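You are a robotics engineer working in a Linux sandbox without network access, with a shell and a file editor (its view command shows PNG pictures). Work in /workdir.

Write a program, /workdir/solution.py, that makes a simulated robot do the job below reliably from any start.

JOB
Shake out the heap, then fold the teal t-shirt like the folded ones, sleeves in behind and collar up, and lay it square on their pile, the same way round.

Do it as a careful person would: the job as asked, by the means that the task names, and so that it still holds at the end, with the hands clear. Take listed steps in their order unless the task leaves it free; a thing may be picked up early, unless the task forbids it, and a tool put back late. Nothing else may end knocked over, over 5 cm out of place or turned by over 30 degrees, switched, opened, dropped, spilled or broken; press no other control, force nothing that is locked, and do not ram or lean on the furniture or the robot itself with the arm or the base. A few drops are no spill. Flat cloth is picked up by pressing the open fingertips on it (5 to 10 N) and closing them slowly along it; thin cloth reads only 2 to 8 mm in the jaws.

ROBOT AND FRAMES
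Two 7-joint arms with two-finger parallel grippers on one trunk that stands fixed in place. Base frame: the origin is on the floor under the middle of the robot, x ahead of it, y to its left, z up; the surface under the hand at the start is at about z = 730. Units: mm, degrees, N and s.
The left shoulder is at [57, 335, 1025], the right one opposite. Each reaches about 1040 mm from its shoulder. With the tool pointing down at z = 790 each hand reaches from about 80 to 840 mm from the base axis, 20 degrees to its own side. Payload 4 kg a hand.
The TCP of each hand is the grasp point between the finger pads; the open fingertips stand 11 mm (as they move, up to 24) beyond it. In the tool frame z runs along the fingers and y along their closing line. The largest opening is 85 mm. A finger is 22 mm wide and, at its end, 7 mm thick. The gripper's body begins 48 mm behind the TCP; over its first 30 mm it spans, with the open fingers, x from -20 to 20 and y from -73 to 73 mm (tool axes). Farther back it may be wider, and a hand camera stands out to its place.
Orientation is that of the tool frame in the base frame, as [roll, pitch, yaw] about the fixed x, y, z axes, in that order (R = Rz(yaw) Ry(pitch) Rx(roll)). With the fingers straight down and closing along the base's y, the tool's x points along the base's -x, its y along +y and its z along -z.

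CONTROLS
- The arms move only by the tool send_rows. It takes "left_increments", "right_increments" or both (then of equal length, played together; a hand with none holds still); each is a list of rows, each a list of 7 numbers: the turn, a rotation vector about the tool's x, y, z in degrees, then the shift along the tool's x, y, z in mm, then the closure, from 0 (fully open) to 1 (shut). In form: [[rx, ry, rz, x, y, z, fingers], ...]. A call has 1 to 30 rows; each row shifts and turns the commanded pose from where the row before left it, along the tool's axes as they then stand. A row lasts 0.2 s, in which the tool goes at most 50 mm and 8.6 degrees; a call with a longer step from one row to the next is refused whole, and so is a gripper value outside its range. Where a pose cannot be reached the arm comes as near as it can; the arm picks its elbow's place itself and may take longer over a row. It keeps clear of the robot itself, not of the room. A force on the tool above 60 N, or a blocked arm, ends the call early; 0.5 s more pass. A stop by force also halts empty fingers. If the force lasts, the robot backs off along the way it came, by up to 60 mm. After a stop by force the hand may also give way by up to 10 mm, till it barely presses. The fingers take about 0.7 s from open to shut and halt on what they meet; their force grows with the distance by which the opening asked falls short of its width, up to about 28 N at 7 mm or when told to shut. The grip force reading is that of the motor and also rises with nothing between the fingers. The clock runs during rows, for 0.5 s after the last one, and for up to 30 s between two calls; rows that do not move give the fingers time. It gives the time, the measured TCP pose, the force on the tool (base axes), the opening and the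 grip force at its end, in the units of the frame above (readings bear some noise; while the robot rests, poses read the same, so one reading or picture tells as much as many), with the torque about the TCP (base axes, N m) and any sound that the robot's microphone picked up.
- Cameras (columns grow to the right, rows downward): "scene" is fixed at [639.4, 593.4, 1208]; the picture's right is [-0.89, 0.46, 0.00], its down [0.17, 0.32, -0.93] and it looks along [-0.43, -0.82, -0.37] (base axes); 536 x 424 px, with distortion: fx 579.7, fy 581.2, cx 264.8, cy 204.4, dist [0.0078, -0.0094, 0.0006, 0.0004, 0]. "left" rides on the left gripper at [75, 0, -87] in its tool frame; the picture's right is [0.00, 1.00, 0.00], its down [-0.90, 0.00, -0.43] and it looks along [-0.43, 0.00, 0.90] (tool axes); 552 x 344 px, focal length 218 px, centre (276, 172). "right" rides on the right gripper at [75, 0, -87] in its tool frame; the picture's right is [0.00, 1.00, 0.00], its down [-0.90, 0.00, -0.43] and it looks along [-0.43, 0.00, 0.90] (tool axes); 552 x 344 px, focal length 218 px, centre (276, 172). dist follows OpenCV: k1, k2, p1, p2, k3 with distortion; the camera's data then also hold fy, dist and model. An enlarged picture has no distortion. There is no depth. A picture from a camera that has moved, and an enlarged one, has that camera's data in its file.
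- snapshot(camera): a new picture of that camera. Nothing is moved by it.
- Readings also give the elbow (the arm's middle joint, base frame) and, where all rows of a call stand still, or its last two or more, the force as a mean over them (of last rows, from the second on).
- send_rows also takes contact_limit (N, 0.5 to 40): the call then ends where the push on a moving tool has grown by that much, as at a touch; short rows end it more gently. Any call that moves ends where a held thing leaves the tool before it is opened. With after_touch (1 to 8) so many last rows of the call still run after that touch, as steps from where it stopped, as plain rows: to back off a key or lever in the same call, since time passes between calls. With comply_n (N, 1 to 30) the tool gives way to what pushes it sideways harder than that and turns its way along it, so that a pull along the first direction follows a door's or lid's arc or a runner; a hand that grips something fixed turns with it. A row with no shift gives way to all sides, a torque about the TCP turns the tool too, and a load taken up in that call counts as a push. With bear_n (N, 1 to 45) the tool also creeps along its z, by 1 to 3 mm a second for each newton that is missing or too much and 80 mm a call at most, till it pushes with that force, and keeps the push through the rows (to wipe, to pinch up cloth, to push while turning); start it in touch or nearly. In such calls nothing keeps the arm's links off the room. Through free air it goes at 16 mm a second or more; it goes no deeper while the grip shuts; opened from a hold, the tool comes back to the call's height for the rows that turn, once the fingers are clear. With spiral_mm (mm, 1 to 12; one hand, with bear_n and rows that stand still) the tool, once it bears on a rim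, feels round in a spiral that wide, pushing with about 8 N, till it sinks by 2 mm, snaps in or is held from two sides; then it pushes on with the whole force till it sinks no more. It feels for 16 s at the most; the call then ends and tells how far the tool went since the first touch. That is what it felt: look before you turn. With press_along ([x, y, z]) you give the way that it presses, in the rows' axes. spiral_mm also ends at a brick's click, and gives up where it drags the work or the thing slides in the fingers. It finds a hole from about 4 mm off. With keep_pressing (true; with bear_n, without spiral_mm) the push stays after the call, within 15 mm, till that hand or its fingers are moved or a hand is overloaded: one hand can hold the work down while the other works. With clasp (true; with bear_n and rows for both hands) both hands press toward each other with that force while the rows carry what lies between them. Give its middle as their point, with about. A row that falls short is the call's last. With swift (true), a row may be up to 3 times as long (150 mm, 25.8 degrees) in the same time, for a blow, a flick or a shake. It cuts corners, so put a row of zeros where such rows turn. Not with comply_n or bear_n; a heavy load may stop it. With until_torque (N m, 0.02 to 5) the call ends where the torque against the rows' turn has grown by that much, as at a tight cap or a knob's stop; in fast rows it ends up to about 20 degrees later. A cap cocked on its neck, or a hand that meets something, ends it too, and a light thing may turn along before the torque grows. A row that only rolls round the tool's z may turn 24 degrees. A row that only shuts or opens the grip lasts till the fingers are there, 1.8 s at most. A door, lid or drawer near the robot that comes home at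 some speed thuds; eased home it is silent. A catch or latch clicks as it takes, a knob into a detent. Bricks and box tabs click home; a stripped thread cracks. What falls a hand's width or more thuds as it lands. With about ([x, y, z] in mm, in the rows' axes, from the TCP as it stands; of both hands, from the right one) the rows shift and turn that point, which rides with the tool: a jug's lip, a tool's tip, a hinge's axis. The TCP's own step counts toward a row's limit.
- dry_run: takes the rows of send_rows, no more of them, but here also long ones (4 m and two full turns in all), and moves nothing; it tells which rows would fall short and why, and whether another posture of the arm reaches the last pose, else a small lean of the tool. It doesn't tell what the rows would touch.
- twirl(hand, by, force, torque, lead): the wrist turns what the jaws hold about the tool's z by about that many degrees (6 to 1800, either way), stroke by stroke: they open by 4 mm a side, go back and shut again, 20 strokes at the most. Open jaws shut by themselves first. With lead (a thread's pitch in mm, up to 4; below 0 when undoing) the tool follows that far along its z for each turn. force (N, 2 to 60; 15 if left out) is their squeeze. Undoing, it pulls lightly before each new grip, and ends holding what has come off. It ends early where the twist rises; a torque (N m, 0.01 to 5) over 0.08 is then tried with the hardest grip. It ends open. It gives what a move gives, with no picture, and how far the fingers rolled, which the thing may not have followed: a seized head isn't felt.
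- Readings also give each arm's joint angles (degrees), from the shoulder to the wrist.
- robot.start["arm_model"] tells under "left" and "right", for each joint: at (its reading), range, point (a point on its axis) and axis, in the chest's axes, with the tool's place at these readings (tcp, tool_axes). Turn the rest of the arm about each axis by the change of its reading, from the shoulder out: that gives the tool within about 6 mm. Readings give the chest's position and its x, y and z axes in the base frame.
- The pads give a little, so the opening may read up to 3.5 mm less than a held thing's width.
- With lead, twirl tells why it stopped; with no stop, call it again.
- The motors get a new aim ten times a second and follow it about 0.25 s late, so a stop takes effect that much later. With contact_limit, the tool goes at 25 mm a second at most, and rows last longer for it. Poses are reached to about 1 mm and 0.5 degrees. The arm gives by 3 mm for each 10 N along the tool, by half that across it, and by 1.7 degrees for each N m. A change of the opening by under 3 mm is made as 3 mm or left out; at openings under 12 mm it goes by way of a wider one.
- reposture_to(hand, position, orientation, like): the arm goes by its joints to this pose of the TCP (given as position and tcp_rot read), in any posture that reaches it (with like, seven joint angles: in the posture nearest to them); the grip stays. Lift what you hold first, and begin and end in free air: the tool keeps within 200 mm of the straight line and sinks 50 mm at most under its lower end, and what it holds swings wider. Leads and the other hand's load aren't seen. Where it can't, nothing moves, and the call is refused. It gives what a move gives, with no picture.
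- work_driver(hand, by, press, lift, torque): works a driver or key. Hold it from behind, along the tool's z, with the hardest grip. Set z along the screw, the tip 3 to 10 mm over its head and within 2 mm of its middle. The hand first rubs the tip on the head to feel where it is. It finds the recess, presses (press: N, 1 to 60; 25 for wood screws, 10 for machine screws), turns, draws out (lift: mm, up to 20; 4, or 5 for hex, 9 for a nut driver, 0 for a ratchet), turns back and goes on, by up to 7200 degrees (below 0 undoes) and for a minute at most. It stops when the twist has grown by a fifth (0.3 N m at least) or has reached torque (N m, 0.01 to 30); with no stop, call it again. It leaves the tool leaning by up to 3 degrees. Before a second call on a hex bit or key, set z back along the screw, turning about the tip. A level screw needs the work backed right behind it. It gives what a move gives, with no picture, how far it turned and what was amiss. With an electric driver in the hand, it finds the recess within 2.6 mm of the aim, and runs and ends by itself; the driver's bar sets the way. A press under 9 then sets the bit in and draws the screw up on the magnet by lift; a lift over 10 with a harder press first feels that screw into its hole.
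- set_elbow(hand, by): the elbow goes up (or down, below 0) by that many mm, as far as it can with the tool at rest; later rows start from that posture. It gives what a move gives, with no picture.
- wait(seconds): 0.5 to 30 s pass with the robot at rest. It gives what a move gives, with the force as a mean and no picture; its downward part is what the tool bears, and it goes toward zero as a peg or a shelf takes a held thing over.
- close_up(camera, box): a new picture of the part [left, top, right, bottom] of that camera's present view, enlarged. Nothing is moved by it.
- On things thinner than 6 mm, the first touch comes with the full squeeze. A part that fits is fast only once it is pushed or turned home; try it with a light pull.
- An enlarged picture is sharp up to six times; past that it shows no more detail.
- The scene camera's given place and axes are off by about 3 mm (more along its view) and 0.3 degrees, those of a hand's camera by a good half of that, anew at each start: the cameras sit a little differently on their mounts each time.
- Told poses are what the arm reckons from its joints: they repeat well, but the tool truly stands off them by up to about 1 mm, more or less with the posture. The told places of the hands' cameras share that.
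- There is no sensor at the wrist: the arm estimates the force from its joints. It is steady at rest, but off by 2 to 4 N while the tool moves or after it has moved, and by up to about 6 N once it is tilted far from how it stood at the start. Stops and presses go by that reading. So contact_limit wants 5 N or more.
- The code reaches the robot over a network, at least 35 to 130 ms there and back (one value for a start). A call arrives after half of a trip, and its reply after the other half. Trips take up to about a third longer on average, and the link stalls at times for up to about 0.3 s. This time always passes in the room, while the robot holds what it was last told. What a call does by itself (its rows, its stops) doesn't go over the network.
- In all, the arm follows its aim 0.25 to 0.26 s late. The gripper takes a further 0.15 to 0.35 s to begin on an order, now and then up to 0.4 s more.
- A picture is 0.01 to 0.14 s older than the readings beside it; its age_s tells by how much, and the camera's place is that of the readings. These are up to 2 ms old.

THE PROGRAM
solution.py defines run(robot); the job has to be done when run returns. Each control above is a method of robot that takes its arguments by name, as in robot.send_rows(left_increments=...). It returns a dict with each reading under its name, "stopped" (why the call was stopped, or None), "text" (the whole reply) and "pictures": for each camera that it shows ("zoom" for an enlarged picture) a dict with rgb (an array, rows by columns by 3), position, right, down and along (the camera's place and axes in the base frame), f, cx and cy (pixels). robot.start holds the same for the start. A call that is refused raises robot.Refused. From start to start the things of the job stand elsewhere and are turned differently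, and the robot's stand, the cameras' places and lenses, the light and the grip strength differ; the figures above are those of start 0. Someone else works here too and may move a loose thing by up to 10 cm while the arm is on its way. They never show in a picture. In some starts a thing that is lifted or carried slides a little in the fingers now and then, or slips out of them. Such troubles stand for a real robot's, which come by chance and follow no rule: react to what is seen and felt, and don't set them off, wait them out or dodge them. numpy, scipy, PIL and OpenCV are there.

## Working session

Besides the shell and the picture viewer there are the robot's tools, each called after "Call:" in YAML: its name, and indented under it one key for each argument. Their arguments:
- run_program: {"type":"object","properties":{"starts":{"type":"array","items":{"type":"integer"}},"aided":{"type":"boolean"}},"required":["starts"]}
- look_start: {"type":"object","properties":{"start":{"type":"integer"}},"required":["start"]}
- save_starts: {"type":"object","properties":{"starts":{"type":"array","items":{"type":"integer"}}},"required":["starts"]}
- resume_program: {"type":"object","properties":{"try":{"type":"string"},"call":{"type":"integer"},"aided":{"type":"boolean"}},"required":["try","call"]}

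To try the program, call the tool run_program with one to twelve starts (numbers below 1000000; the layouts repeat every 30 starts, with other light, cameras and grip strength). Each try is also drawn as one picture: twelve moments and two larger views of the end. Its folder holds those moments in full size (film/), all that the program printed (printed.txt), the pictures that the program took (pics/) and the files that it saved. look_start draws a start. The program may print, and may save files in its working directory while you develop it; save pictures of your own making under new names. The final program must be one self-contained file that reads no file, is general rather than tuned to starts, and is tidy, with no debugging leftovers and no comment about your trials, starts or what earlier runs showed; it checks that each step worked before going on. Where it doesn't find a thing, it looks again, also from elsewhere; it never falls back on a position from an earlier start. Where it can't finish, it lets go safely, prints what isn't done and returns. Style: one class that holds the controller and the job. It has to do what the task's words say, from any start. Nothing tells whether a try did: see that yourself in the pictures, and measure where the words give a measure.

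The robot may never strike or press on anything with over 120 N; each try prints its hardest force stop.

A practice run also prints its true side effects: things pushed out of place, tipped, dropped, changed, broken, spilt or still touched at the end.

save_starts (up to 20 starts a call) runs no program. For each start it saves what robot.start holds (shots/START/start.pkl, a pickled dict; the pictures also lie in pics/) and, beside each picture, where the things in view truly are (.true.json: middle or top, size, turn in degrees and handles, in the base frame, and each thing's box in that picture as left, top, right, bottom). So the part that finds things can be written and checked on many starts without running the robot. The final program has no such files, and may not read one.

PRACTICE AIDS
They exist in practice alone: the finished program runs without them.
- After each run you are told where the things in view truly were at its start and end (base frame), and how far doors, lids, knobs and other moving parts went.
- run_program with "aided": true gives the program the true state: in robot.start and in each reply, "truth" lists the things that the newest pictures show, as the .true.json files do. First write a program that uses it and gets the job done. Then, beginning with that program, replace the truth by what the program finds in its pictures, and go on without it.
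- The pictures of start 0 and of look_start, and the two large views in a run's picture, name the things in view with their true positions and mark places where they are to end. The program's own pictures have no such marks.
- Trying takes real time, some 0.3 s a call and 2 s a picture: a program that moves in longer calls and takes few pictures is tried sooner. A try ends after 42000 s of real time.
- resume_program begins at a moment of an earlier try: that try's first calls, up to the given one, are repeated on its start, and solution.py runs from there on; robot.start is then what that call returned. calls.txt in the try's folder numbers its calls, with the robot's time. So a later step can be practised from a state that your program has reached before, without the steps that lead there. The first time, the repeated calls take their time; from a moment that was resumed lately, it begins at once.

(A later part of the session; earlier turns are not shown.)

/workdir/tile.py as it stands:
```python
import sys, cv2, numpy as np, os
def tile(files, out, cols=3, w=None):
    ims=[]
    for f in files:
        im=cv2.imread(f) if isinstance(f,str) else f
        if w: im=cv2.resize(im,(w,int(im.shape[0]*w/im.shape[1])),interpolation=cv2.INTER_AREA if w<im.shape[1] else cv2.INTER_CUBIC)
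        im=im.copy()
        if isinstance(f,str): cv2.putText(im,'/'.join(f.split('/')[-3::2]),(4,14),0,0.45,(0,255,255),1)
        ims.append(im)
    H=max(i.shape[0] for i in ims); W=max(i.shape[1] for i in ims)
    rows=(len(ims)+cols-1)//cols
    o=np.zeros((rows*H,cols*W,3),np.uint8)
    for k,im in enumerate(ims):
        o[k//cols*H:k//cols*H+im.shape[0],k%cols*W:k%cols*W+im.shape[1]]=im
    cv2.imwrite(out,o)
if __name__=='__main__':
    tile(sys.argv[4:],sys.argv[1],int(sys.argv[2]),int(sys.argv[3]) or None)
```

```bash
cd /workdir; cat sim/cloth.py; cat sim/robot.py; cat sim/three.py sim/one.py sim/two.py | head -150
```

```text
import numpy as np, cv2
from scipy.spatial import Delaunay
from jit import Jit
# flat pattern: u sideways, v toward the collar, origin on the axis at armpit height
HALF=[(0,-394),(230,-394),(230,0),(279,-7),(345,116),(174,222),(136,250),(84,268),(70,282),(40,264),(0,258)]
def outline(half=HALF):
    h=np.array(half,float); return np.vstack([h,h[-2:0:-1]*[-1,1]])
def mesh(d=20,half=HALF):
    o=outline(half); pts=[]
    for a,b in zip(o,np.roll(o,-1,0)):
        n=max(1,round(np.linalg.norm(b-a)/d)); pts+=[a+(b-a)*k/n for k in range(n)]
    nb=len(pts); c=o.astype('f4'); rs=np.random.RandomState(1)
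    for r,v in enumerate(np.arange(-400,320,d*.866)):
        for u in np.arange(-400+r%2*d/2,400,d):
            if cv2.pointPolygonTest(c,(u,v),True)>d*.55: pts.append(np.array([u,v])+rs.randn(2)*1.5)
    P=np.array(pts)
    for it in range(3):
        T=Delaunay(P).simplices; T=T[[cv2.pointPolygonTest(c,tuple(P[t].mean(0)),True)>1 for t in T]]
        if it<2:
            S=np.zeros_like(P); N=np.zeros(len(P))
            for i in range(3):
                for k in (1,2): np.add.at(S,T[:,i],P[T[:,(i+k)%3]]); np.add.at(N,T[:,i],1)
            P[nb:]+=0.4*((S/N[:,None])[nb:]-P[nb:])
    a,b=P[T[:,1]]-P[T[:,0]],P[T[:,2]]-P[T[:,0]]; f=a[:,0]*b[:,1]-a[:,1]*b[:,0]<0; T[f]=T[f][:,::-1]
    return P,T,nb
def spread(items,n):
    rs=np.random.RandomState(0); left=list(rs.permutation(len(items))); out=[]
    while left:
        used=np.zeros(n,bool); rest=[]
        for k in left:
            if used[items[k]].any(): rest.append(k)
            else: used[items[k]]=True; out.append(k)
        left=rest
    return np.array(out)
SOLVE='''
        k=c<<2
        a=CI[k]; b=CI[k+1]; e=CI[k+2]; f=CI[k+3]; w=CW[c]; n=CN[c]
        r=P[a]*X(w)+P[b]*Y(w)+P[e]*Z(w)+P[f]*W(w)
        pen=W(n)-dot(r,n)
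        if pen>0:
            n=n*vec(1,1,1,0)
            t=r-(Q[a]*X(w)+Q[b]*Y(w)+Q[e]*Z(w)+Q[f]*W(w))
            vn=dot(t,n); t=t-n*vn
            pen=min(pen,max(min(pen*0.06,0.12)-vn,0.0))
            d=n*pen-t*min(0.8,G[3]*pen/sqrt(dot(t,t)+1e-14))
            w=CM[c]
            P[a]+=d*X(w); P[b]+=d*Y(w); P[e]+=d*Z(w); P[f]+=d*W(w)
'''
ADD='''
            k=nc<<2
            CI[k]=a; CI[k+1]=b; CI[k+2]=e; CI[k+3]=f; CW[nc]=w; CN[nc]=vec(X(n),Y(n),Z(n),h)
            m=w*vec(IM[a],IM[b],IM[e],IM[f]); q=m*w
            CM[nc]=m/(X(q)+Y(q)+Z(q)+W(q)+0.05)
            if nc<39000: nc+=1
'''
def grid(n,C):
    return f'''
    for i in range(4097): GS[i]=0
    for i in range({n}):
        p={C}[i]*CELL
        c=(int(X(p))+int(Y(p))*37+int(Z(p))*701)&4095
        GC[i]=c; GS[c]+=1
    for i in range(4096): GS[i+1]+=GS[i]
    for i in range({n}):
        c=GC[i]; GS[c]-=1; GL[GS[c]]=i; GP[GS[c]]={C}[i]
'''
SRC='''
def broad():
    for i in range(NT): TC[i]=(P[TA[i]]+P[TB[i]]+P[TD[i]])*0.333333
    for i in range(NE): EC[i]=(P[EA[i]]+P[EB[i]])*0.5
    for i in range(NV): PB[i]=P[i]
'''+grid('NT','TC')+'''
    n=0
    for i in range(NV):
        x=P[i]; p=x*CELL; c0=int(X(p))+int(Y(p))*37+int(Z(p))*701
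        for o in range(27):
            c=(c0+OFF[o])&4095
            for k in range(GS[c],GS[c+1]):
                d=GP[k]-x; dd=dot(d,d)
                if dd<RT2:
                    t=GL[k]; d=TC0[t]-P0[i]
                    if dd<0.6*dot(d,d) and dot(d,d)>320.0 and n<59000:
                        VA[n]=i; VB[n]=t; n+=1
    N[0]=n
'''+grid('NE','EC')+'''
    n=0
    for i in range(NE):
        x=EC[i]; p=x*CELL; c0=int(X(p))+int(Y(p))*37+int(Z(p))*701
        for o in range(14):
            c=(c0+OFF[o])&4095
            for k in range(GS[c],GS[c+1]):
                d=GP[k]-x; dd=dot(d,d)
                if dd<RE2:
                    t=GL[k]; d=EC0[t]-EC0[i]
                    if dd<0.6*dot(d,d) and dot(d,d)>700.0 and n<159000 and (o>0 or t>i):
                        u=P[EB[i]]-P[EA[i]]; v=P[EB[t]]-P[EA[t]]; r=P[EA[i]]-P[EA[t]]
                        aa=dot(u,u); bb=dot(u,v); cc=dot(v,v); ur=dot(u,r); vr=dot(v,r)
                        s=min(max((bb*vr-cc*ur)/(aa*cc-bb*bb+1.0),0.0),1.0)
                        z=min(max((bb*s+vr)/cc,0.0),1.0); s=min(max((bb*z-ur)/aa,0.0),1.0)
                        d=r+u*s-v*z
                        if dot(d,d)<RD2:
                            UA[n]=i; UB[n]=t; n+=1
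    N[1]=n
def narrow():
    nc=0
    h=H
    N[9]+=1; now=N[9]
    for i in range(N[0]):
        a=VA[i]; t=VB[i]; b=TA[t]; e=TB[t]; f=TD[t]
        u=P[e]-P[b]; v=P[f]-P[b]; r=P[a]-P[b]; fn=cross(u,v); nn=1.0/(dot(fn,fn)+1e-3); q=cross(fn,r)*nn
        s=dot(q,v); z=-dot(q,u); ins=0
        if s<-0.35 or z<-0.35 or s+z>1.35: continue
        if s<0.0:
            s=0.0; z=min(max(dot(r,v)/dot(v,v),0.0),1.0)
        elif z<0.0:
            z=0.0; s=min(max(dot(r,u)/dot(u,u),0.0),1.0)
        elif s+z>1.0:
            q=v-u; z=min(max(dot(r-u,q)/dot(q,q),0.0),1.0); s=1.0-z
        else: ins=1
        n=r-u*s-v*z; d=dot(n,n)
        if d<(H+1.3)*(H+1.3):
            n=n/sqrt(d+1e-9); sg=1; k=a*NT+t
            if dot(n,fn)<0.0: sg=-1
            if ins==1 and MV[k]*sg==1-now:
                sg=-sg; n=-n
            MV[k]=now*sg; w=vec(1,s+z-1.0,-s,-z)
'''+ADD+'''
    h=HE
    for i in range(N[1]):
        a=EA[UA[i]]; b=EB[UA[i]]; e=EA[UB[i]]; f=EB[UB[i]]
        u=P[b]-P[a]; v=P[f]-P[e]; r=P[a]-P[e]
        aa=dot(u,u); bb=dot(u,v); cc=dot(v,v); ur=dot(u,r); vr=dot(v,r); den=aa*cc-bb*bb+1.0
        s=(bb*vr-cc*ur)/den; z=(bb*s+vr)/cc
        if s<0.0 or s>1.0 or z<0.0 or z>1.0 or den<0.01*aa*cc: continue
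        n=r+u*s-v*z; d=dot(n,n)
        if d<(HE+0.9)*(HE+0.9):
            fn=cross(u,v); fn=fn/sqrt(dot(fn,fn)); sg=1; k=UA[i]*NE+UB[i]
            if UA[i]>UB[i]: k=UB[i]*NE+UA[i]
            if dot(n,fn)<0.0: sg=-1
            if ME[k]*sg==1-now: sg=-sg
            ME[k]=now*sg; n=fn*float(sg); w=vec(1.0-s,s,z-1.0,-z)
'''+ADD+'''
    N[2]=nc
def normals():
    for i in range(NV): NR[i]=vec(0,0,0,0)
    for i in range(NT):
        a=TA[i]; b=TB[i]; c=TD[i]; n=cross(P[b]-P[a],P[c]-P[a]); NR[a]+=n; NR[b]+=n; NR[c]+=n
    for i in range(NV): NR[i]=NR[i]/sqrt(dot(NR[i],NR[i])+1e-6)
def step():
  for it in range(N[3]):
    for i in range(NE):
        a=EA[i]; b=EB[i]; d=(D[a]-D[b])*G[4]; D[a]-=d; D[b]+=d
    for i in range(NV):
        v=D[i]; n=NR[i]; vn=dot(v,n)
        Q[i]=P[i]; P[i]+=v*G[0]-n*(vn*(G[1]+G[2]*abs(vn)))+GV[0]
    for i in range(N[4]):
        a=PI[i]; P[a]=Q[a]+PD[i]
    for i in range(NB):
        k=i<<2
        a=BI[k]; b=BI[k+1]; e=BI[k+2]; f=BI[k+3]; w=BW[i]
        r=P[a]*X(w)+P[b]*Y(w)+P[e]*Z(w)+P[f]*W(w)
        w=BM[i]
        P[a]-=r*X(w); P[b]-=r*Y(w); P[e]-=r*Z(w); P[f]-=r*W(w)
    for i in range(NE):
        a=EA[i]; b=EB[i]; w=EW[i]; d=P[a]-P[b]
        s=1.0-X(w)/sqrt(dot(d,d)+1e-6)
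        d=d*max(s,s*G[7])
        P[a]-=d*Y(w); P[b]+=d*Z(w)
    for c in range(N[2]):'''+SOLVE+'''
    for k in range(N[5]):
        c0=CA[k]; u=CB[k]; rr=CR[k]; iu=1.0/dot(u,u)
        for i in range(NV):
            r=P[i]-c0; r=r-u*min(max(dot(r,u)*iu,0.0),1.0); dd=dot(r,r)
            if dd<rr*rr: P[i]+=r*(IM[i]*min(rr/sqrt(dd+1.0)-1.0,0.03))
    far=vec(0,0,0,0); fast=far
    for i in range(NV):
        p=P[i]
        if Z(p)<40.0 and IM[i]>0.0:
            r=p-GV[1]; a1=dot(r,GV[2]); a2=dot(r,GV[3])
            q=max(vec(abs(a1),abs(a2),Z(p),0)-GV[4],0.0); dd=dot(q,q)
            if dd<225.0:
                dd=sqrt(dd)+1e-4; pen=15.0-dd
                n=(GV[2]*(X(q)*a1/(abs(a1)+1e-6))+GV[3]*(Y(q)*a2/(abs(a2)+1e-6))+vec(0,0,Z(q)+1e-4,0))/dd
                t=p-Q[i]; t=t-n*dot(t,n)
                p=p+n*pen-t*min(1.0,G[6]*pen/sqrt(dot(t,t)+1e-14))
            pen=2.0-Z(p)
            if pen>0.0:
                t=(p-Q[i])*vec(1,1,0,0)
                p=p+vec(0,0,pen,0)-t*min(1.0,G[5]*pen/sqrt(dot(t,t)+1e-14))
        p=max(p,GV[5]); P[i]=p; D[i]=p-Q[i]
        far=max(far,abs(p-PB[i])); fast=max(fast,abs(D[i]))
    GV[6]=far; GV[7]=fast
def raster():
    for i in range(N[6]*N[7]): ZB[i]=0.0; ID[i]=-1
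    for t in range(N[8]):
        a=RV[RA[t]]; b=RV[RB[t]]; c=RV[RC[t]]
        if Z(a)<=0.0 or Z(b)<=0.0 or Z(c)<=0.0: continue
        lo=max(min(min(a,b),c),0.0); hi=min(max(max(a,b),c),vec(float(N[6]-1),float(N[7]-1),0,0))
        ar=Z(cross(b-a,c-a))
        if abs(ar)<1e-6: continue
        ar=1.0/ar; xs=vec(X(a),X(b),X(c),0); ys=vec(Y(a),Y(b),Y(c),0); zs=vec(Z(a),Z(b),Z(c),0)
        for y in range(int(Y(lo)),int(Y(hi))+1):
            for x in range(int(X(lo)),int(X(hi))+1):
                w=cross(xs-float(x),ys-float(y))*ar
                if (less(w,-1e-4)&7)==0:
                    z=dot(w,zs); k=y*N[6]+x
                    if z>ZB[k]: ZB[k]=z; ID[k]=t; BY[k]=w*zs/z
'''
class Cloth:
    DT=0.00075; Z0=np.array([500,0,730.])
    def __init__(s,bend=9.,mu=0.7,mu_table=0.6,mu_pile=0.7,k=900.,half=HALF):
        s.uv,s.T,s.nb=mesh(20,half); uv,T=s.uv,s.T; nv=len(uv); ed={}
        for t in T:
            for i in range(3): ed.setdefault(tuple(sorted((t[i],t[(i+1)%3]))),[]).append(t[(i+2)%3])
        E=np.array(list(ed)); s.E=E=E[spread(E,nv)]
        B=np.array([[*e,*o] for e,o in ed.items() if len(o)==2]); s.B=B=B[spread(B,nv)]
        cr=lambda a,b:np.abs(a[:,0]*b[:,1]-a[:,1]*b[:,0]); cot=lambda a,b:(a*b).sum(1)/cr(a,b)
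        x0,x1,x2,x3=uv[B.T]; e=x1-x0
        c1,c2,c3,c4=cot(e,x2-x0),cot(e,x3-x0),cot(-e,x2-x1),cot(-e,x3-x1); A=(cr(e,x2-x0)+cr(e,x3-x0))/2
        K=np.stack([c3+c4,c1+c2,-c1-c3,-c2-c4],1)/np.sqrt(A)[:,None]
        area=cr(uv[T[:,1]]-uv[T[:,0]],uv[T[:,2]]-uv[T[:,0]]).sum()/2; s.area=area
        z=(uv[:,0]*.8+uv[:,1]*.6)**2/2; K*=np.sqrt(area/((K*z[B]).sum(1)**2).sum())
        s.m=0.15/nv; s.K=K; s.kb=0.15*9810/area*bend**3*s.DT**2/s.m; s.k=k; s.ae=s.m/(k*s.DT**2)
        s.L=np.linalg.norm(uv[E[:,0]]-uv[E[:,1]],axis=1)
        s.j=j=Jit(128<<20); j.consts=dict(NV=nv,NT=len(T),NE=len(E),NB=len(B),H=4.0,HE=2.6,CELL=1/25.,RT2=21.**2,RE2=25.**2,RD2=8.5**2)
        def arr(names,kind,n):
            for m in names.split(): setattr(s,m,j.array(m,kind,n))
        arr('P Q D P0 PB NR PD','v',nv); arr('IM','f',nv); arr('PI','i',nv); arr('TC TC0','v',len(T)); arr('TA TB TD','i',len(T))
        arr('EC EC0 EW GP','v',len(E)); arr('EA EB GC GL','i',len(E)); arr('BI','i',4*len(B)); arr('BW BM','v',len(B)); arr('GS','i',4100); arr('OFF N','i',32)
        arr('VA VB','i',60000); arr('VS G','f',60000); arr('UA UB CI','i',160000); arr('MV','i',nv*len(T)); arr('ME','i',len(E)**2); s.N[9]=5; arr('CW CN CM','v',40000); arr('GV CA CB','v',16); arr('CR','f',16)
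        arr('RV','v',9000); arr('RA RB RC','i',12000); arr('ZB','f',800000); arr('ID','i',800000); arr('BY','v',800000)
        s.P0[:,:2]=uv; s.TA[:],s.TB[:],s.TD[:]=T.T; s.EA[:],s.EB[:]=E.T; s.BI[:]=B.ravel(); s.BW[:]=K
        s.TC0[:]=s.P0[T].mean(1); s.EC0[:]=s.P0[E].mean(1)
        off=sorted(a+37*b+701*c for a in(-1,0,1) for b in(-1,0,1) for c in(-1,0,1)); s.OFF[:27]=off[13:]+off[:13]
        dt=s.DT; s.G[:8]=[1-0.8*dt,2.5*dt,1.5e-3,mu,0.012,mu_table,mu_pile,0.25]; s.GV[0]=[0,0,-9810*dt*dt,0]; s.GV[5]=[-1e4,-497,-1e4,0]
        s.f=j.compile(SRC); s.pin([]); s.set_pile([5000,0],0); s.count=0
    def set_pile(s,c,yaw):
        a=np.radians(yaw); s.GV[1]=[c[0]-500,c[1],0,0]; s.GV[2]=[np.cos(a),np.sin(a),0,0]; s.GV[3]=[-np.sin(a),np.cos(a),0,0]; s.GV[4]=[175-13,138-13,23,0]
    @property
    def x(s): return s.P[:,:3]+s.Z0
    def set(s,x): s.P[:,:3]=x-s.Z0; s.D[:]=0; s.f['broad']()
    def pin(s,idx):
        s.IM[:]=1; s.IM[idx]=0; s.N[4]=len(idx); s.PI[:len(idx)]=idx; s.PD[:]=0; s.idx=np.array(idx,int)
        w=s.IM[s.E]; s.EW[:,0]=s.L; s.EW[:,1:3]=w/(w.sum(1)+s.ae)[:,None]
        m=s.K*s.IM[s.B]; s.BM[:]=m/((m*s.K).sum(1)+1/s.kb)[:,None]
    def advance(s,steps,target=None):
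        f=s.f
        if target is not None: s.PD[:len(s.idx),:3]=(target-s.Z0-s.P[s.idx,:3])/steps
        s.N[3]=3; f['normals']()
        for _ in range(steps//3):
            if s.GV[6].max()>3.5: f['broad'](); s.count+=1
            f['narrow'](); f['step']()
        return s.GV[7].max()/s.DT
    def force(s,idx):
        x=s.P[:,:3]; d=x[s.E[:,1]]-x[s.E[:,0]]; l=np.linalg.norm(d,axis=1); t=(s.k*np.maximum(l-s.L,0)/l)[:,None]*d/1000
        m=np.zeros(len(x)); m[idx]=1
        return (t*(m[s.E[:,0]]-m[s.E[:,1]])[:,None]).sum(0)
    def raster(s,V,T,cam,w,h):
        d=V-cam['position']; z=d@cam['along']; zz=np.where(z>8,z,np.inf)
        s.RV[:len(V),:3]=np.stack([cam['cx']+cam['f']*(d@cam['right'])/zz-.5,cam['cy']+cam['f']*(d@cam['down'])/zz-.5,1/zz],1)
        n=len(T); s.RA[:n],s.RB[:n],s.RC[:n]=T.T; s.N[6:9]=w,h,n; s.f['raster']()
        return s.ID[:w*h].reshape(h,w),s.BY[:w*h,:3].reshape(h,w,3),s.ZB[:w*h].reshape(h,w)
import pickle, json, sys, os, time, numpy as np, cv2
from scipy.spatial.transform import Rotation as Rot
sys.path.insert(0,'/workdir')
from kin import Arm
from cloth import Cloth, outline
HANDS=('left','right'); TICK=0.02
class Refused(Exception): pass
PILES={int(k):v for k,v in json.load(open('/workdir/sim/piles.json')).items()}; PILES[9]=[480,520,-20]
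ext=lambda w:24.5-13.5*(w/85)**2.5
BOX=np.array([[0,1,3],[0,3,2],[4,6,7],[4,7,5],[0,4,5],[0,5,1],[2,3,7],[2,7,6],[0,2,6],[0,6,4],[1,5,7],[1,7,3]])
def box(p,R,x,y,z): return np.array([[a,b,c] for a in x for b in y for c in z])@R.T+p
def limb(a,b,r):
    z=(b-a)/np.linalg.norm(b-a); x=np.cross(z,[.3,.5,.8]); x/=np.linalg.norm(x)
    return box(a,np.stack([x,np.cross(z,x),z],1),(-r,r),(-r,r),(0,np.linalg.norm(b-a)))
def segdist(a,b,c,d):
    t=np.linspace(0,1,9)[:,None]; return np.linalg.norm((a+t*(b-a))[:,None]-(c+t*(d-c))[None],axis=2).min()
def emblem(im,u,v):
    for r,col,o in((69,(250,190,50),0),(58,(240,130,50),2),(40,(205,60,70),8),(20,(215,205,205),16)): cv2.circle(im,(u,v+o),r,col,-1)
    for k in range(-80,80,18): cv2.rectangle(im,(u+k,v-112),(u+k+9,v-90),(190,190,195),-1)
class Robot:
    Refused=Refused; every=30
    def __init__(s,n,layers=None,cloth=None,slip=0.,shove=False,heap=True,out=None):
        s.rs=rs=np.random.RandomState(n); s.n=n; s.out=out; s.layers=layers; s.slip=slip; s.shove=shove
        st=pickle.load(open(f'/workdir/shots/{n%30}/start.pkl','rb')); s.arm={h:Arm(h) for h in HANDS}
        s.q={h:np.array(st[h+'_joint angles']) for h in HANDS}; s.p={}; s.R={}
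        for h in HANDS:
            s.q[h]=s.arm[h].ik(s.q[h],np.array(st[h+'_position']),Rot.from_euler('xyz',st[h+'_tcp_rot'],degrees=True).as_matrix())[0]
            s.p[h],s.R[h]=s.arm[h].fk(s.q[h])[:2]
        s.w={h:85. for h in HANDS}; s.g={h:0. for h in HANDS}; s.hold={h:None for h in HANDS}; s.push={h:0. for h in HANDS}; s.tried={h:False for h in HANDS}
        s.t=0; s.awake=0; s.quiet=0; s.warn=[]; s.film=[]; s.calls=0
        s.c=c=Cloth(**(cloth or {})); s.pile=np.array(PILES[n%30],float); c.set_pile(s.pile[:2],s.pile[2])
        s.tex=[np.full((800,800,3),(46,88,88),np.uint8) for _ in range(2)]; emblem(s.tex[0],400,400+35)
        s.ptex=np.zeros((400,400,3),np.uint8); o=np.array([(0,-179),(136,-179),(136,143),(84,161),(70,173),(40,156),(0,150)])
        cv2.fillPoly(s.ptex,[np.vstack([o,o[::-1]*[-1,1]])+200],(78,50,112)); emblem(s.ptex,200,200-65)
< truncated lines 297-386 >
....rs.randn(3)*1.2).round(1).tolist(); r[h+'_grip_width']=round(s.w[h],1); r[h+'_finger_force']=20. if s.hold[h] else 0.
            r[h+'_joint angles']=s.q[h].round(1).tolist(); r[h+'_elbow']=P[3].round(1).tolist()
        return r
    def check(s,seen):
        body={}
        def say(key,m):
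            if key not in seen: seen.add(key); s.note(m)
        for h in HANDS:
            p,R,P,_=s.arm[h].fk(s.q[h]); z=R[:,2]; cam=p+R@[75,0,-95]
            body[h]=[(P[1],P[3],48,'upper'),(P[3],P[5],48,'fore'),(P[5],p-z*110,45,'wrist'),(p-z*70+R[:,1]*35,p-z*70-R[:,1]*35,28,'grip'),(p-z*50,p+z*15,14+s.w[h]/2,'finger'),(cam+R[:,1]*35,cam-R[:,1]*35,22,'cam')]
            for a,b,r,name in body[h]:
                if min(a[1],b[1])-r<-490 or max(a[0],b[0])+r>1000: say(h+'wall',f'{h} {name} WALL {a.round()} {b.round()}')
                if name!='finger' and min(a[2]-s.ground(a),b[2]-s.ground(b))-r<0: say(h+'table',f'{h} {name} TABLE {a.round()} {b.round()}')
                if segdist(a,b,np.array([570,-115,1800.]),np.array([570,300,1800.]))<r+30: say(h+'lamp',f'{h} {name} LAMP')
            for a,b,r,name in body[h][2:]:
                if segdist(a,b,P[1]*[1,1,0]+[0,0,760],P[1])<r+52 or segdist(a,b,np.array([40,0,760.]),np.array([40,0,1800.]))<r+30: say(h+'base',f'{h} {name} BASE')
        for a,b,r,n1 in body['left']:
            for c,d,q,n2 in body['right']:
                if np.linalg.norm(a+b-c-d)<900 and segdist(a,b,c,d)<r+q+10: say('self',f'SELF left {n1} right {n2} {segdist(a,b,c,d)-r-q:.0f} at {s.p["left"].round()} {s.p["right"].round()}')
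    def send_rows(s,left_increments=None,right_increments=None,swift=False,bear_n=None,contact_limit=None,**other):
        assert not other and not(swift and bear_n),other
        rows={h:r for h,r in(('left',left_increments),('right',right_increments)) if r}; n={len(r) for r in rows.values()}; assert len(n)==1; n=n.pop(); assert n<=30
        m=3 if swift else 1
        for r in sum(rows.values(),[]):
            if np.linalg.norm(r[3:6])>50*m or np.linalg.norm(r[:3])>(24 if np.hypot(r[0],r[1])<.01 and not swift else 8.6*m) or not 0<=r[6]<=1: raise Refused(str(r))
        s.calls+=1
        if s.shove and s.rs.rand()<.15 and not any(s.hold.values()) and s.t<20:
            s.shove=False; d=s.rs.uniform(-70,70,2); s.c.set(s.c.x+[*d,0]); s.note(f'SHOVE {d.round()}')
        cmd={h:(s.p[h].copy(),s.R[h].copy()) for h in rows}; creep={h:0. for h in rows}; seen=set(); stopped=None; s.lost=False
        f0={h:s.force(h) for h in rows}; goal={}; late={h:[s.g[h]]*12 for h in rows}
        for i in range(n+1):
            nxt={}; ticks=10 if i<n else 32
            for h in rows:
                p,R=cmd[h]; r=rows[h][i] if i<n else [0]*6+[rows[h][-1][6] if not stopped else late[h][-1]]
                pt,Rt=p+R@r[3:6],R@Rot.from_rotvec(r[:3],degrees=True).as_matrix(); q0=s.q[h]
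                s.q[h],e,er,P=s.arm[h].ik(q0,pt,Rt,14); nxt[h]=(pt,Rt,r)
                if e>3 or er>1.5:
                    if h+'short' not in seen: seen.add(h+'short'); s.note(f'{h} SHORT {e:.0f} {er:.0f} at {pt.round()} q {s.q[h].round()}')
                    pt,Rt=s.arm[h].fk(s.q[h])[:2]
                nxt[h]+=(pt,Rt); ticks=max(ticks,int(np.abs(s.q[h]-q0).max()/(130 if swift else 70)/TICK))
                if contact_limit: ticks=max(ticks,int(np.linalg.norm(r[3:6])/25/TICK))
            s.check(seen); a0={h:goal.get(h,(s.p[h],s.R[h])) if i==0 else last[h] for h in rows}; last={h:nxt[h][3:] for h in rows}
            rv={h:Rot.from_matrix(a0[h][1].T@last[h][1]).as_rotvec() for h in rows}
            for k in range(ticks):
                u=(k+1)/ticks
                for h in rows:
                    R=a0[h][1]@cv2.Rodrigues(rv[h]*u)[0]; p=a0[h][0]+(last[h][0]-a0[h][0])*u+R[:,2]*creep[h]; d=s.depth(h,p,R)
                    s.push[h]=max(0,d*3.3); goal[h]=(p+[0,0,max(d,0)],R)
                    if bear_n: creep[h]=min(80,creep[h]+(bear_n-s.push[h])*2*TICK)
                    late[h].append(nxt[h][2][6]); s.g[h]=late[h].pop(0)
                s.tick(goal)
                if not stopped:
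                    if s.lost: stopped='what was held has left the hand'
                    elif max(s.push.values())>60: stopped='force'; s.note(f'FORCE {s.push}')
                    elif contact_limit and k%3==0 and any(np.linalg.norm(s.force(h)-f0[h])>contact_limit for h in rows): stopped='contact'
                    if stopped: break
            if max(s.push.values())>25 and 'push' not in seen: seen.add('push'); s.note(f'push {s.push}')
            if stopped:
                for h in rows: s.q[h]=s.arm[h].ik(s.q[h],*goal[h],8)[0]
                for _ in range(30): s.tick(goal)
                break
            cmd={h:nxt[h][:2] for h in rows}
        for h in rows:
            s.p[h]=goal[h][0]; s.push[h]=min(s.push[h],10)
        return s.reply(stopped)
    def wait(s,seconds):
        for _ in range(int(seconds/TICK)): s.tick({})
        return s.reply()
    def reposture_to(s,hand,position,orientation,like):
        a=s.arm[hand]; R=Rot.from_euler('xyz',orientation,degrees=True).as_matrix(); q0=s.q[hand]
        q1,e,er,P=a.ik(np.clip(like,*a.rng.T),np.array(position,float),R,60)
        if e>2 or er>1: s.note(f'{hand} REPOSTURE refused {np.round(position)} {np.round(like)}'); raise Refused('no posture')
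        keep=s.warn; note=s.note; got=[]; s.note=got.append; s.q[hand]=q1; s.check(set()); s.note=note
        if any('SELF' in m or 'BASE' in m for m in got): s.q[hand]=q0; s.note('REPOSTURE refused '+got[0]); raise Refused('it found no way there; nothing moved')
        s.calls+=1; seen={'self'}
        for u in np.linspace(0,1,12):
            s.q[hand]=q0+(q1-q0)*u; s.p[hand],s.R[hand]=a.fk(s.q[hand])[:2]; s.check(seen)
            for _ in range(4): s.tick({})
        s.t+=5; return s.reply()
    def set_elbow(s,hand,by):
        a=s.arm[hand]; q=s.q[hand]; z0=a.fk(q)[2][3,2]
        for _ in range(120):
            p,R,P,J=a.jac(q); nl=np.linalg.svd(J)[2][-1]; dz=a.fk(q+nl)[2][3,2]-P[3,2]
            if abs(dz)<.1 or abs(P[3,2]-z0)>abs(by): break
            q=a.ik(q+nl*np.sign(dz*by),s.p[hand],s.R[hand],4)[0]
        s.q[hand]=q; return s.wait(1.5)
    def scene(s,skip=None):
        c=s.c; V=[c.x]; col=[]; a=np.radians(s.pile[2])
        def add(v,k): V.append(v); col.append(k)
        for h in HANDS:
            p,R,P,_=s.arm[h].fk(s.q[h]); p,R=s.p[h],s.R[h]; w=s.w[h]/2; e=ext(s.w[h])
            for k in(-1,1):
                add(box(p,R,(-11,11),(k*w,k*(w+7)),(e-40,e)),(30,30,30)); add(box(p,R,(-16,16),(k*(w+2),k*(w+30)),(-70,e-40)),(25,25,25))
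            if h!=skip: add(box(p,R,(-35,35),(-40,40),(-140,-50)),(25,25,25)); add(box(p,R,(50,95),(-45,45),(-115,-88)),(190,190,190)); add(limb(p-R[:,2]*140,P[5],38),(170,170,170))
            add(limb(P[5],P[3],38),(170,170,170)); add(limb(P[3],P[1],40),(170,170,170)); add(limb(P[1]*[1,1,0]+[0,0,750],P[1],42),(170,170,170))
        add(box(np.zeros(3),np.eye(3),(-50,180),(-480,480),(725,755)),(30,28,28))
        T=np.vstack([c.T]+[BOX+len(c.uv)+8*i for i in range(len(col))])
        return np.vstack(V),T,np.array(col,float)
    def render(s,cam,w,h,skip=None):
        c=s.c; V,T,col=s.scene(skip); I,B,Z=c.raster(V,T,cam,w,h); f4=lambda v:np.asarray(v,'f4')
        ray=f4(cam['along'])+f4((np.arange(w)+.5-cam['cx'])/cam['f'])[None,:,None]*f4(cam['right'])+f4((np.arange(h)+.5-cam['cy'])/cam['f'])[:,None,None]*f4(cam['down'])
        def plane(z):
            t=(z-cam['position'][2])/np.minimum(ray[...,2],-1e-3); return f4(cam['position'][0]+t*ray[...,0]),f4(cam['position'][1]+t*ray[...,1]),t
        x,y,far=plane(730); im=np.empty((h,w,3),'f4'); im[:]=(150,147,143); im*=(1.05+(y-300)/4000).clip(.7,1.2)[...,None]
        im[(x>1003)|(y<-495)]=(135,128,115); im[(x<1003)&(y>800)]=(55,85,65); a=np.radians(s.pile[2])
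        for z in(740,749,758,766):
            x,y,t=plane(z); x-=s.pile[0]; y-=s.pile[1]
            g=cv2.remap(s.ptex,f4(200-x*np.sin(a)+y*np.cos(a)),f4(200+x*np.cos(a)+y*np.sin(a)-(14 if z<750 else 0)),cv2.INTER_NEAREST); m=g[...,2]>0
            im[m]=g[m] if z>750 else(40,40,42); far=np.where(m,t,far)
        nt=len(c.T); vis=(I>=0)&(Z*(far+3)>1); m=vis&(I<nt); k=c.T[I[m]]; b=B[m][...,None]; c.f['normals']()
        n=(c.NR[k,:3]*b).sum(1); uv=((c.uv[k]*b).sum(1)+400).astype(int); x=c.x; fn=np.cross(x[c.T[:,1]]-x[c.T[:,0]],x[c.T[:,2]]-x[c.T[:,0]])
        front=(fn[I[m]]*ray[m]).sum(1)<0
        im[m]=np.where(front[:,None],s.tex[0][uv[:,1],uv[:,0]],s.tex[1][uv[:,1],uv[:,0]])*(0.5+0.55*np.abs(n@[.25,.35,.9]))[:,None]
        m2=vis&~m; im[m2]=col[(I[m2]-nt)//12]*(0.8+0.04*((I[m2]-nt)%12//2))[:,None]
        d=f4(np.minimum(np.where(m,1/(Z+1e-9),far),3000)); im*=(1-np.clip((d-cv2.GaussianBlur(d,(0,0),w/250))/14,0,.4))[...,None]
        return im
    def camera(s,h):
        p,R=s.p[h],s.R[h]; return dict(position=p+R@[75,0,-87],right=R[:,1].copy(),down=R@[-.9028,0,-.43],along=R@[-.43,0,.9028],f=217.5,cx=276.,cy=172.)
    def shoot(s,h,cam,over):
        dp,dR=s.err[h]; true=dict(position=cam['position']+dp,**{k:dR@cam[k] for k in('right','down','along')},**{k:cam[k]*over for k in('f','cx','cy')})
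        im=cv2.resize(s.render(true,552*over,344*over,h),(552,344),interpolation=cv2.INTER_AREA); im=cv2.GaussianBlur(im,(0,0),.5)
        cam['rgb']=(im*s.cast[h]+s.rs.randn(344,552,1)*2).clip(0,255).astype('u1'); s.wait(.12); return cam
    def scenepic(s):
        cam=dict(s.start['pictures']['scene']); cam['rgb']=s.render(cam,536,424).clip(0,255).astype('u1'); s.wait(.12); return dict(pictures={'scene':cam})
    def snapshot(s,camera): return s.scenepic() if camera=='scene' else dict(pictures={camera:s.shoot(camera,s.camera(camera),2)})
    def close_up(s,camera,box):
        cam=s.camera(camera); k=min(552/(box[2]-box[0]),344/(box[3]-box[1])); cam.update(f=cam['f']*k,cx=(276-box[0])*k,cy=(172-box[1])*k)
        return dict(pictures={'zoom':s.shoot(camera,cam,1)})
    def view(s,pos,at,f,w,h):
        a=np.array(at,float)-pos; a/=np.linalg.norm(a); r=np.cross(a,[0.02,0,1]); r/=np.linalg.norm(r)
        return (s.render(dict(position=np.array(pos,float),along=a,right=r,down=np.cross(a,r),f=f,cx=w/2,cy=h/2),w,h)*1.3).clip(0,255).astype('u1')[:,:,::-1].copy()
    def frame(s):
        im=s.view([1900,-700,1700],[480,70,960],380,240,210); cv2.putText(im,f'{s.t:.1f}',(2,12),0,.4,(0,255,255),1); s.film.append(im)
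    def judge(s):
        c=s.c; x=c.x; a=np.radians(s.pile[2]); U=np.array([[np.cos(a),np.sin(a)],[-np.sin(a),np.cos(a)]]); L=(x[:,:2]-s.pile[:2])@U.T
        lo,hi=L.min(0),L.max(0); neck=(s.where([0,240])[:2]-s.pile[:2])@U.T; edges=np.array([lo[0]+179,hi[0]-173,lo[1]+136,hi[1]-136])
        z,uv=s.hits(s.where([0,35])); c.f['normals'](); front=(np.abs(c.uv[:,0])<110)&(c.uv[:,1]>-30); up=c.NR[front,2].mean()
        top=np.mean([np.linalg.norm(s.hits(x[k]+1e-3)[1][:1]-c.uv[k])<15 for k in np.where(front&(np.arange(len(x))>=c.nb))[0]])
        m=np.zeros((600,600),'u1')
        for t in c.T: cv2.fillConvexPoly(m,(L[t]+300).astype('i4'),1)
        side=lambda k:np.array([np.where(r)[0][[0,-1]] for r in k if r.any()] or [[0,0]])
        e=side(m[int(lo[1])+330:int(hi[1])+270])[:,0]; f=side(m.T[int(lo[0])+325:int(hi[0])+255]); wob=max(np.ptp(e),*np.ptp(f,axis=0))
        ok=np.abs(edges).max()<22 and abs(edges[1]-edges[0])<22 and abs(edges[3]-edges[2])<22 and abs(neck[1])<20 and neck[0]>100 and up>.9 and top>.97 and wob<=20 and not any(s.hold.values())
        return dict(ok=bool(ok),edges=edges.round().tolist(),neck=neck.round().tolist(),up=round(float(up),2),top=round(float(top),2),wob=int(wob),zmax=int(x[:,2].max()),t=int(s.t),awake=int(s.awake),calls=s.calls)
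    def profile(s,c0=None,ang=None):
        c=s.c; a=np.radians(s.pile[2] if ang is None else ang); U=np.array([[np.cos(a),np.sin(a)],[-np.sin(a),np.cos(a)]]); L=(c.x[:,:2]-(s.pile[:2] if c0 is None else c0))@U.T
        m=np.zeros((900,900),'u1')
        for t in c.T: cv2.fillConvexPoly(m,(L[t]+450).astype('i4'),1)
        lo,hi=L[:,0].min(),L[:,0].max(); ks=np.linspace(lo+20,hi-60,8).astype(int)+450
        e=np.array([np.where(m[:,k])[0][[0,-1]]-450 for k in ks])
        return f'x {lo:.0f}..{hi:.0f} R {e[:,0].tolist()} L {e[:,1].tolist()} z {np.percentile(c.x[:,2],[90,100]).round().tolist()}'
    def save_film(s,name,first=0,last=None,cols=8,step=1):
        f=s.film[first:last:step]; f=f+[f[0]*0]*(-len(f)%cols); cv2.imwrite(name,np.vstack([np.hstack(f[i:i+cols]) for i in range(0,len(f),cols)]))
if __name__=='__main__':
    for n in range(int(sys.argv[1]),24,2): Robot(n)
from go import *
sys.path.insert(0,'/workdir'); from tile import tile
def shot(r,c,txt,f=520,size=380):
    sc=r.scene; r.scene=lambda skip=None:(r.c.x,r.c.T,np.zeros((1,3)))
    im=r.view([c[0]-1,c[1],1500],[c[0],c[1],740],f,size,size); r.scene=sc
    cv2.putText(im,txt,(3,14),0,.45,(0,255,255),1); return im
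BASE={k:v for k,v in vars(G['ShirtFolder']).items() if k.isupper()}
def run(n,bend,first,last,par={},ims=None,show=(2,3),cloth={}):
    "steps first..last-1; states are cached after each step"
    for k,v in {**BASE,**par}.items(): setattr(G['ShirtFolder'],k,v)
    def prep(r,s):
        r.lay_flat(np.array([565,-45])+r.rs.uniform(-15,15,2),88+r.rs.uniform(-4,4),n%2==0); step=s.fold_first_side
        name=lambda k:f'/workdir/sim/heaps/s{n}_{bend}_{k}.pkl'
        if first:
            x,s.placement=pickle.load(open(name(first-1),'rb')); r.c.set(x); step=[0,s.fold_second_side,s.fold_in_half,s.lay_on_pile][first]
        for k in range(first,last):
            s.look(); s.find_pile()
            try: step=step()
            except RuntimeError as e: print('  X',e); s.put_down()
            s.send(); r.wait(1); pickle.dump((r.c.x,s.placement),open(name(k),'wb'))
            if k in show: ims.append(shot(r,r.c.x.mean(0) if k<3 else r.pile,f'{n} b{bend} s{k} {list(par.values())}',520 if k>1 else 370))
            if step is None: break
    return episode(n,film=True,prep=prep,heap=False,cloth=dict(bend=bend,**cloth))
if __name__=='__main__':
    ims=[]
    for a in eval(sys.argv[1]): run(*a,ims=ims,show=eval(os.environ.get('SHOW','(2,3)')))
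    tile(ims,sys.argv[2] if len(sys.argv)>2 else '/workdir/tmp/a.png',int(os.environ.get('COLS',5)))
from go import *
def prep(r,s):
    s.look(); s.find_pile(); s.lay_by_diagonal(); s.look(); s.shake_out(); s.look(); s.placement=s.fit(s.distance,G['outline']()); s.misfit(G['outline']())
for n in eval(sys.argv[1]): episode(n,film=True,prep=prep)
from go import *
def prep(r,s):
    r.lay_flat(np.array([565,-45])+r.rs.uniform(-15,15,2),88+r.rs.uniform(-4,4),r.n%2==0); s.lay_heap_out=s.fold_first_side; G['MOST_STEPS']=int(os.environ.get('STEPS',5)); s.work()
    cv2.imwrite(f'/workdir/tmp/sim/{r.n}/dbg_99.png',r.view([r.pile[0]+450,r.pile[1]-450,1200],[*r.pile[:2],770],800,665,445))
for n,v,b in eval(sys.argv[1]):
    G['Var'].VARIANT=v; print(v,b,end=' '); episode(n,film=True,prep=prep,heap=False,cloth=dict(bend=b))
```

View /workdir/start0/pics/000_scene.png

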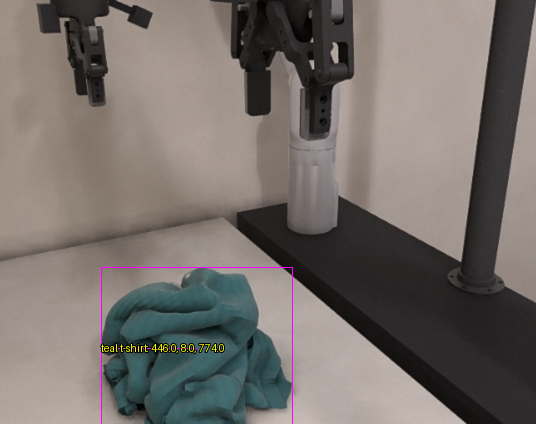

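```bash
cd /workdir; cat tmp/fin.py; python3 tmp/fin.py 011 "[5,6,7,11]"; sed -n 28,120p sim/robot.py | cut -c1-260 | head -95
```

```text
import sys,glob,cv2,json,re,numpy as np
sys.path.insert(0,'/workdir')
from tile import tile
piles={int(k):v for k,v in json.load(open('/workdir/sim/piles.json')).items()}
def load(f):
    p=json.load(open(f[:-4]+'.json')); p={k:(np.array(v) if isinstance(v,list) else v) for k,v in p.items()}; p['rgb']=cv2.imread(f); return p
def warp(p,c,ang,z,size=470,k=1.0):
    u,v=np.meshgrid((np.arange(size)-size/2)/k,(np.arange(size)-size/2)/k); g=c+np.exp(1j*np.radians(ang))*(-v-1j*u)
    rays=np.dstack([g.real,g.imag,np.full(g.shape,z)])-p['position']; d=rays@p['along']
    px=np.float32(np.dstack([p[a]-.5+p['f']*(rays@p[b])/d for a,b in(('cx','right'),('cy','down'))]))
    im=cv2.remap(p['rgb'],px,None,cv2.INTER_CUBIC); return np.clip(im*(215/np.percentile(p['rgb'],85)),0,255).astype('u1')
if __name__=='__main__':
    run,ids=sys.argv[1],eval(sys.argv[2]); ims=[]
    for n in ids:
        d=f'runs/{run}_start{n}'; x,y,a=re.search(r'pile middle \((\d+)\+(\d+)j\) (\S+)',open(d+'/log.txt').read()).groups(); c=complex(int(x),int(y)); a=float(a)
        for cam in('left','right'):
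            f=sorted(glob.glob(d+f'/pics/*_{cam}.png'))[-1]; im=warp(load(f),c,a,785)
            cv2.rectangle(im,(235-139,235-178),(235+139,235+178),(0,0,255),1); cv2.putText(im,f'{n} {cam}',(3,14),0,.5,(0,0,255),1); ims.append(im)
    tile(ims,'tmp/a.png',4)
            s.p[h],s.R[h]=s.arm[h].fk(s.q[h])[:2]
        s.w={h:85. for h in HANDS}; s.g={h:0. for h in HANDS}; s.hold={h:None for h in HANDS}; s.push={h:0. for h in HANDS}; s.tried={h:False for h in HANDS}
        s.t=0; s.awake=0; s.quiet=0; s.warn=[]; s.film=[]; s.calls=0
        s.c=c=Cloth(**(cloth or {})); s.pile=np.array(PILES[n%30],float); c.set_pile(s.pile[:2],s.pile[2])
        s.tex=[np.full((800,800,3),(46,88,88),np.uint8) for _ in range(2)]; emblem(s.tex[0],400,400+35)
        s.ptex=np.zeros((400,400,3),np.uint8); o=np.array([(0,-179),(136,-179),(136,143),(84,161),(70,173),(40,156),(0,150)])
        cv2.fillPoly(s.ptex,[np.vstack([o,o[::-1]*[-1,1]])+200],(78,50,112)); emblem(s.ptex,200,200-65)
        s.cast={h:np.array([1+rs.uniform(-.08,.2),1,1+rs.uniform(-.15,.08)])*rs.uniform(.8,1.2) for h in HANDS}
        s.err={h:(rs.randn(3)*1.0,Rot.from_rotvec(rs.randn(3)*0.1,degrees=True).as_matrix()) for h in HANDS}
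        if heap: s.make_heap()
        s.start=s.reply(); s.start['arm_model']=st['arm_model']; s.start['pictures']={'scene':{k:(np.array(v,float) if isinstance(v,list) else v) for k,v in st['pictures']['scene'].items()}}
    def make_heap(s):
        c=s.c; rs=s.rs; f=f'/workdir/sim/heaps/{s.n%24}.npy'
        if not os.path.exists(f):
            r=np.random.RandomState(s.n%24); R=Rot.from_euler('xz',[180*r.randint(2),r.uniform(0,360)],degrees=True)
            k=r.randint(len(c.uv)); c.set(R.apply(np.c_[c.uv-c.uv[k],np.zeros(len(c.uv))])+[500,0,1600]); c.set_pile([5000,0],0); c.pin([k])
            for _ in range(150): c.advance(24,c.x[[k]])
            ph=r.uniform(0,6)
            for t in np.linspace(0,1,130): c.advance(24,np.array([[500+90*t*np.cos(ph+9*t),90*t*np.sin(ph+9*t),1600-770*t]]))
            c.pin([])
            for _ in range(80): c.advance(24)
            os.makedirs(os.path.dirname(f),exist_ok=True); np.save(f,c.x); c.set_pile(s.pile[:2],s.pile[2])
        x=np.load(f); x[:,:2]-=x[:,:2].mean(0); x=Rot.from_euler('z',rs.uniform(0,6.3)).apply(x)+[440,10,0]; c.set(x); s.quiet=99
    def lay_flat(s,centre,angle,face_up):
        c=s.c; a=np.radians(angle); v=np.array([np.cos(a),np.sin(a)]); u=np.array([v[1],-v[0]])*(1 if face_up else -1)
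        c.set(np.c_[centre+c.uv[:,:1]*u+c.uv[:,1:]*v,np.full(len(c.uv),732.)])
    def where(s,uv):
        c=s.c; k=np.argsort(np.linalg.norm(c.uv-uv,axis=1))[:4]; A=np.c_[c.uv[k]-uv,np.ones(4)]
        return np.linalg.lstsq(A,c.x[k],rcond=None)[0][2]
    def hits(s,p):
        c=s.c; x=c.x; a,b,d=(x[c.T[:,i],:2]-p[:2] for i in range(3)); cr=lambda u,v:u[:,0]*v[:,1]-u[:,1]*v[:,0]
        w=np.stack([cr(b,d),cr(d,a),cr(a,b)],1); w/=w.sum(1,keepdims=True)+1e-9; k=np.where((w>=0).all(1))[0]
        z=(x[c.T[k],2]*w[k]).sum(1); uv=(c.uv[c.T[k]]*w[k][...,None]).sum(1); o=np.argsort(-z); return z[o],uv[o]
    def ground(s,p):
        a=np.radians(s.pile[2]); d=p[:2]-s.pile[:2]
        return 768. if abs(d@[np.cos(a),np.sin(a)])<176 and abs(d@[-np.sin(a),np.cos(a)])<139 else 730.
    def tips(s,h,p,R): return [p+R@[0,k*(s.w[h]/2+3.5),ext(s.w[h])] for k in(-1,1)]
    def depth(s,h,p,R):
        if p[2]>850: return -99.
        if s.hold[h]: return max(s.ground(t)+s.hold[h]['floor']-t[2] for t in s.tips(h,p,R))
        return max(s.ground(t)+min(16,2.2*(s.hits(t)[0]<t[2]+60).sum())-t[2] for t in s.tips(h,p,R))
    def repin(s): s.c.pin(np.concatenate([g['idx'] for g in s.hold.values() if g]+[np.zeros(0,int)]))
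    def grab(s,h):
        c=s.c; p,R,w=s.p[h],s.R[h],s.w[h]; tips=s.tips(h,p,R); m=(tips[0]+tips[1])/2; s.tried[h]=True
        if s.push[h]<1.0 and m[2]<s.ground(m)+25: s.note(f'{h} closes without pressing')
        if abs(tips[0][2]-tips[1][2])>4: s.note(f'{h} tips not level {tips[0][2]-tips[1][2]:.0f}')
        y=R[:,1]*[1,1,0]; y/=np.linalg.norm(y); F=np.stack([np.cross(y,[0,0,1]),y,[0,0,1]],1); L=(c.x-m)@F
        ok=(np.abs(L[:,0])<14)&(np.abs(L[:,1])<w/2+8)&(L[:,2]<70)&(L[:,2]>(-22 if s.push[h]>=1 else 0))
        if s.layers:
            uv=np.vstack([s.hits(t)[1][:s.layers] for t in(m,*tips)])
            ok&=np.linalg.norm(c.uv[:,None]-uv[None],axis=2).min(1)<w/2+22 if len(uv) else False
        if not any(len(s.hits(t)[0]) for t in (m*.3+tips[0]*.7,m*.3+tips[1]*.7,*tips)): ok[:]=False
        for g in s.hold.values():
            if g: ok[g['idx']]=False
        idx=np.where(ok)[0]
        if len(idx):
            n=max(1,len(s.hits(m)[0])); s.hold[h]=dict(idx=idx,L=L[idx],F=R.T@F,w0=w,end=min(4+1.5*n,14.),floor=min(2.2*n,9),base=s.ground(m)-m[2]+2); s.repin()
            if s.out and not os.environ.get('Q'): print(f'      ({h} took uv',sorted({tuple(int(a) for a in (v/40).round()*40) for v in c.uv[idx]})[:6],')')
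    def targets(s):
        out=[]
        for h,g in s.hold.items():
            if not g: continue
            L=g['L'].copy(); half=g['w0']/2+4; t=np.clip((g['w0']-s.w[h])/(g['w0']-g['end']),0,1); k=1-t*(1-6.5/half)
            a=np.abs(L[:,1]); y=np.sign(L[:,1])*(np.minimum(a,half)*k+np.maximum(a-half,0)); up=np.maximum(half-a,0)*np.sqrt(1-k*k)*.85
            hgt=L[:,2]-g['base']; L[:,1]=y+np.sign(L[:,1])*t*np.minimum(hgt,20)*.35; L[:,2]+=up-t*np.maximum(hgt-14,0)*.4
            p,R=s.p[h],s.R[h]; out.append(p+R[:,2]*ext(s.w[h])+L@(R@g['F']).T)
        return np.vstack(out) if out else None
    def tick(s,goal):
        c=s.c; k=0; x=c.x; lo,hi=x.min(0)-60,x.max(0)+60
        for h in HANDS:
            if h in goal:
                p,R=goal[h]; s.p[h]=s.p[h]+(p-s.p[h])*.2; s.R[h]=R
            want=85*(1-s.g[h]); g=s.hold[h]; want=max(want,g['end'] if g else 0); d=np.clip(want-s.w[h],-120*TICK,120*TICK)
            if d<-.05 and not g and not s.tried[h] and s.p[h][2]<s.ground(s.p[h])+50 and s.depth(h,s.p[h],s.R[h])>-4: s.grab(h)
            if d>.05 or s.p[h][2]>830: s.tried[h]=False
            s.w[h]+=d
            if g and d>0 and s.w[h]>g['end']+(7 if s.push[h]<1 else g['w0']-g['end']-2): s.hold[h]=None; s.repin(); s.quiet=0
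            if g and s.slip and s.p[h][2]>900 and s.rs.rand()<s.slip*TICK: s.hold[h]=None; s.repin(); s.quiet=0; s.tried[h]=True; s.lost=True; s.note(h+' SLIP')
            if (s.p[h]>lo-[80,80,300]).all() and (s.p[h]<hi+[80,80,0]).all():
                z=s.R[h][:,2]; c.CA[k,:3]=s.p[h]-z*75-c.Z0; c.CB[k,:3]=-z*220; c.CR[k]=40; k+=1
        c.N[5]=k
        if any(s.hold.values()): s.quiet=0
        if s.quiet<25:
            v=c.advance(27,s.targets()); s.awake+=TICK
            s.quiet=s.quiet+1 if v<40 or np.abs(c.x-x).mean()<0.04 else s.quiet+0.15
        s.t+=TICK
        if s.out and s.quiet<25 and int(s.t/TICK+.5)%s.every==0: s.frame()
    def note(s,m):
        m=f'{s.t:.0f}s {m}'; s.warn.append(m)
        if s.out: print('   !!',m)
    def force(s,h):
        f=s.c.force(s.hold[h]['idx'])*.6 if s.hold[h] else np.zeros(3); return f+[0,0,s.push[h]]
    def reply(s,stopped=None):
```

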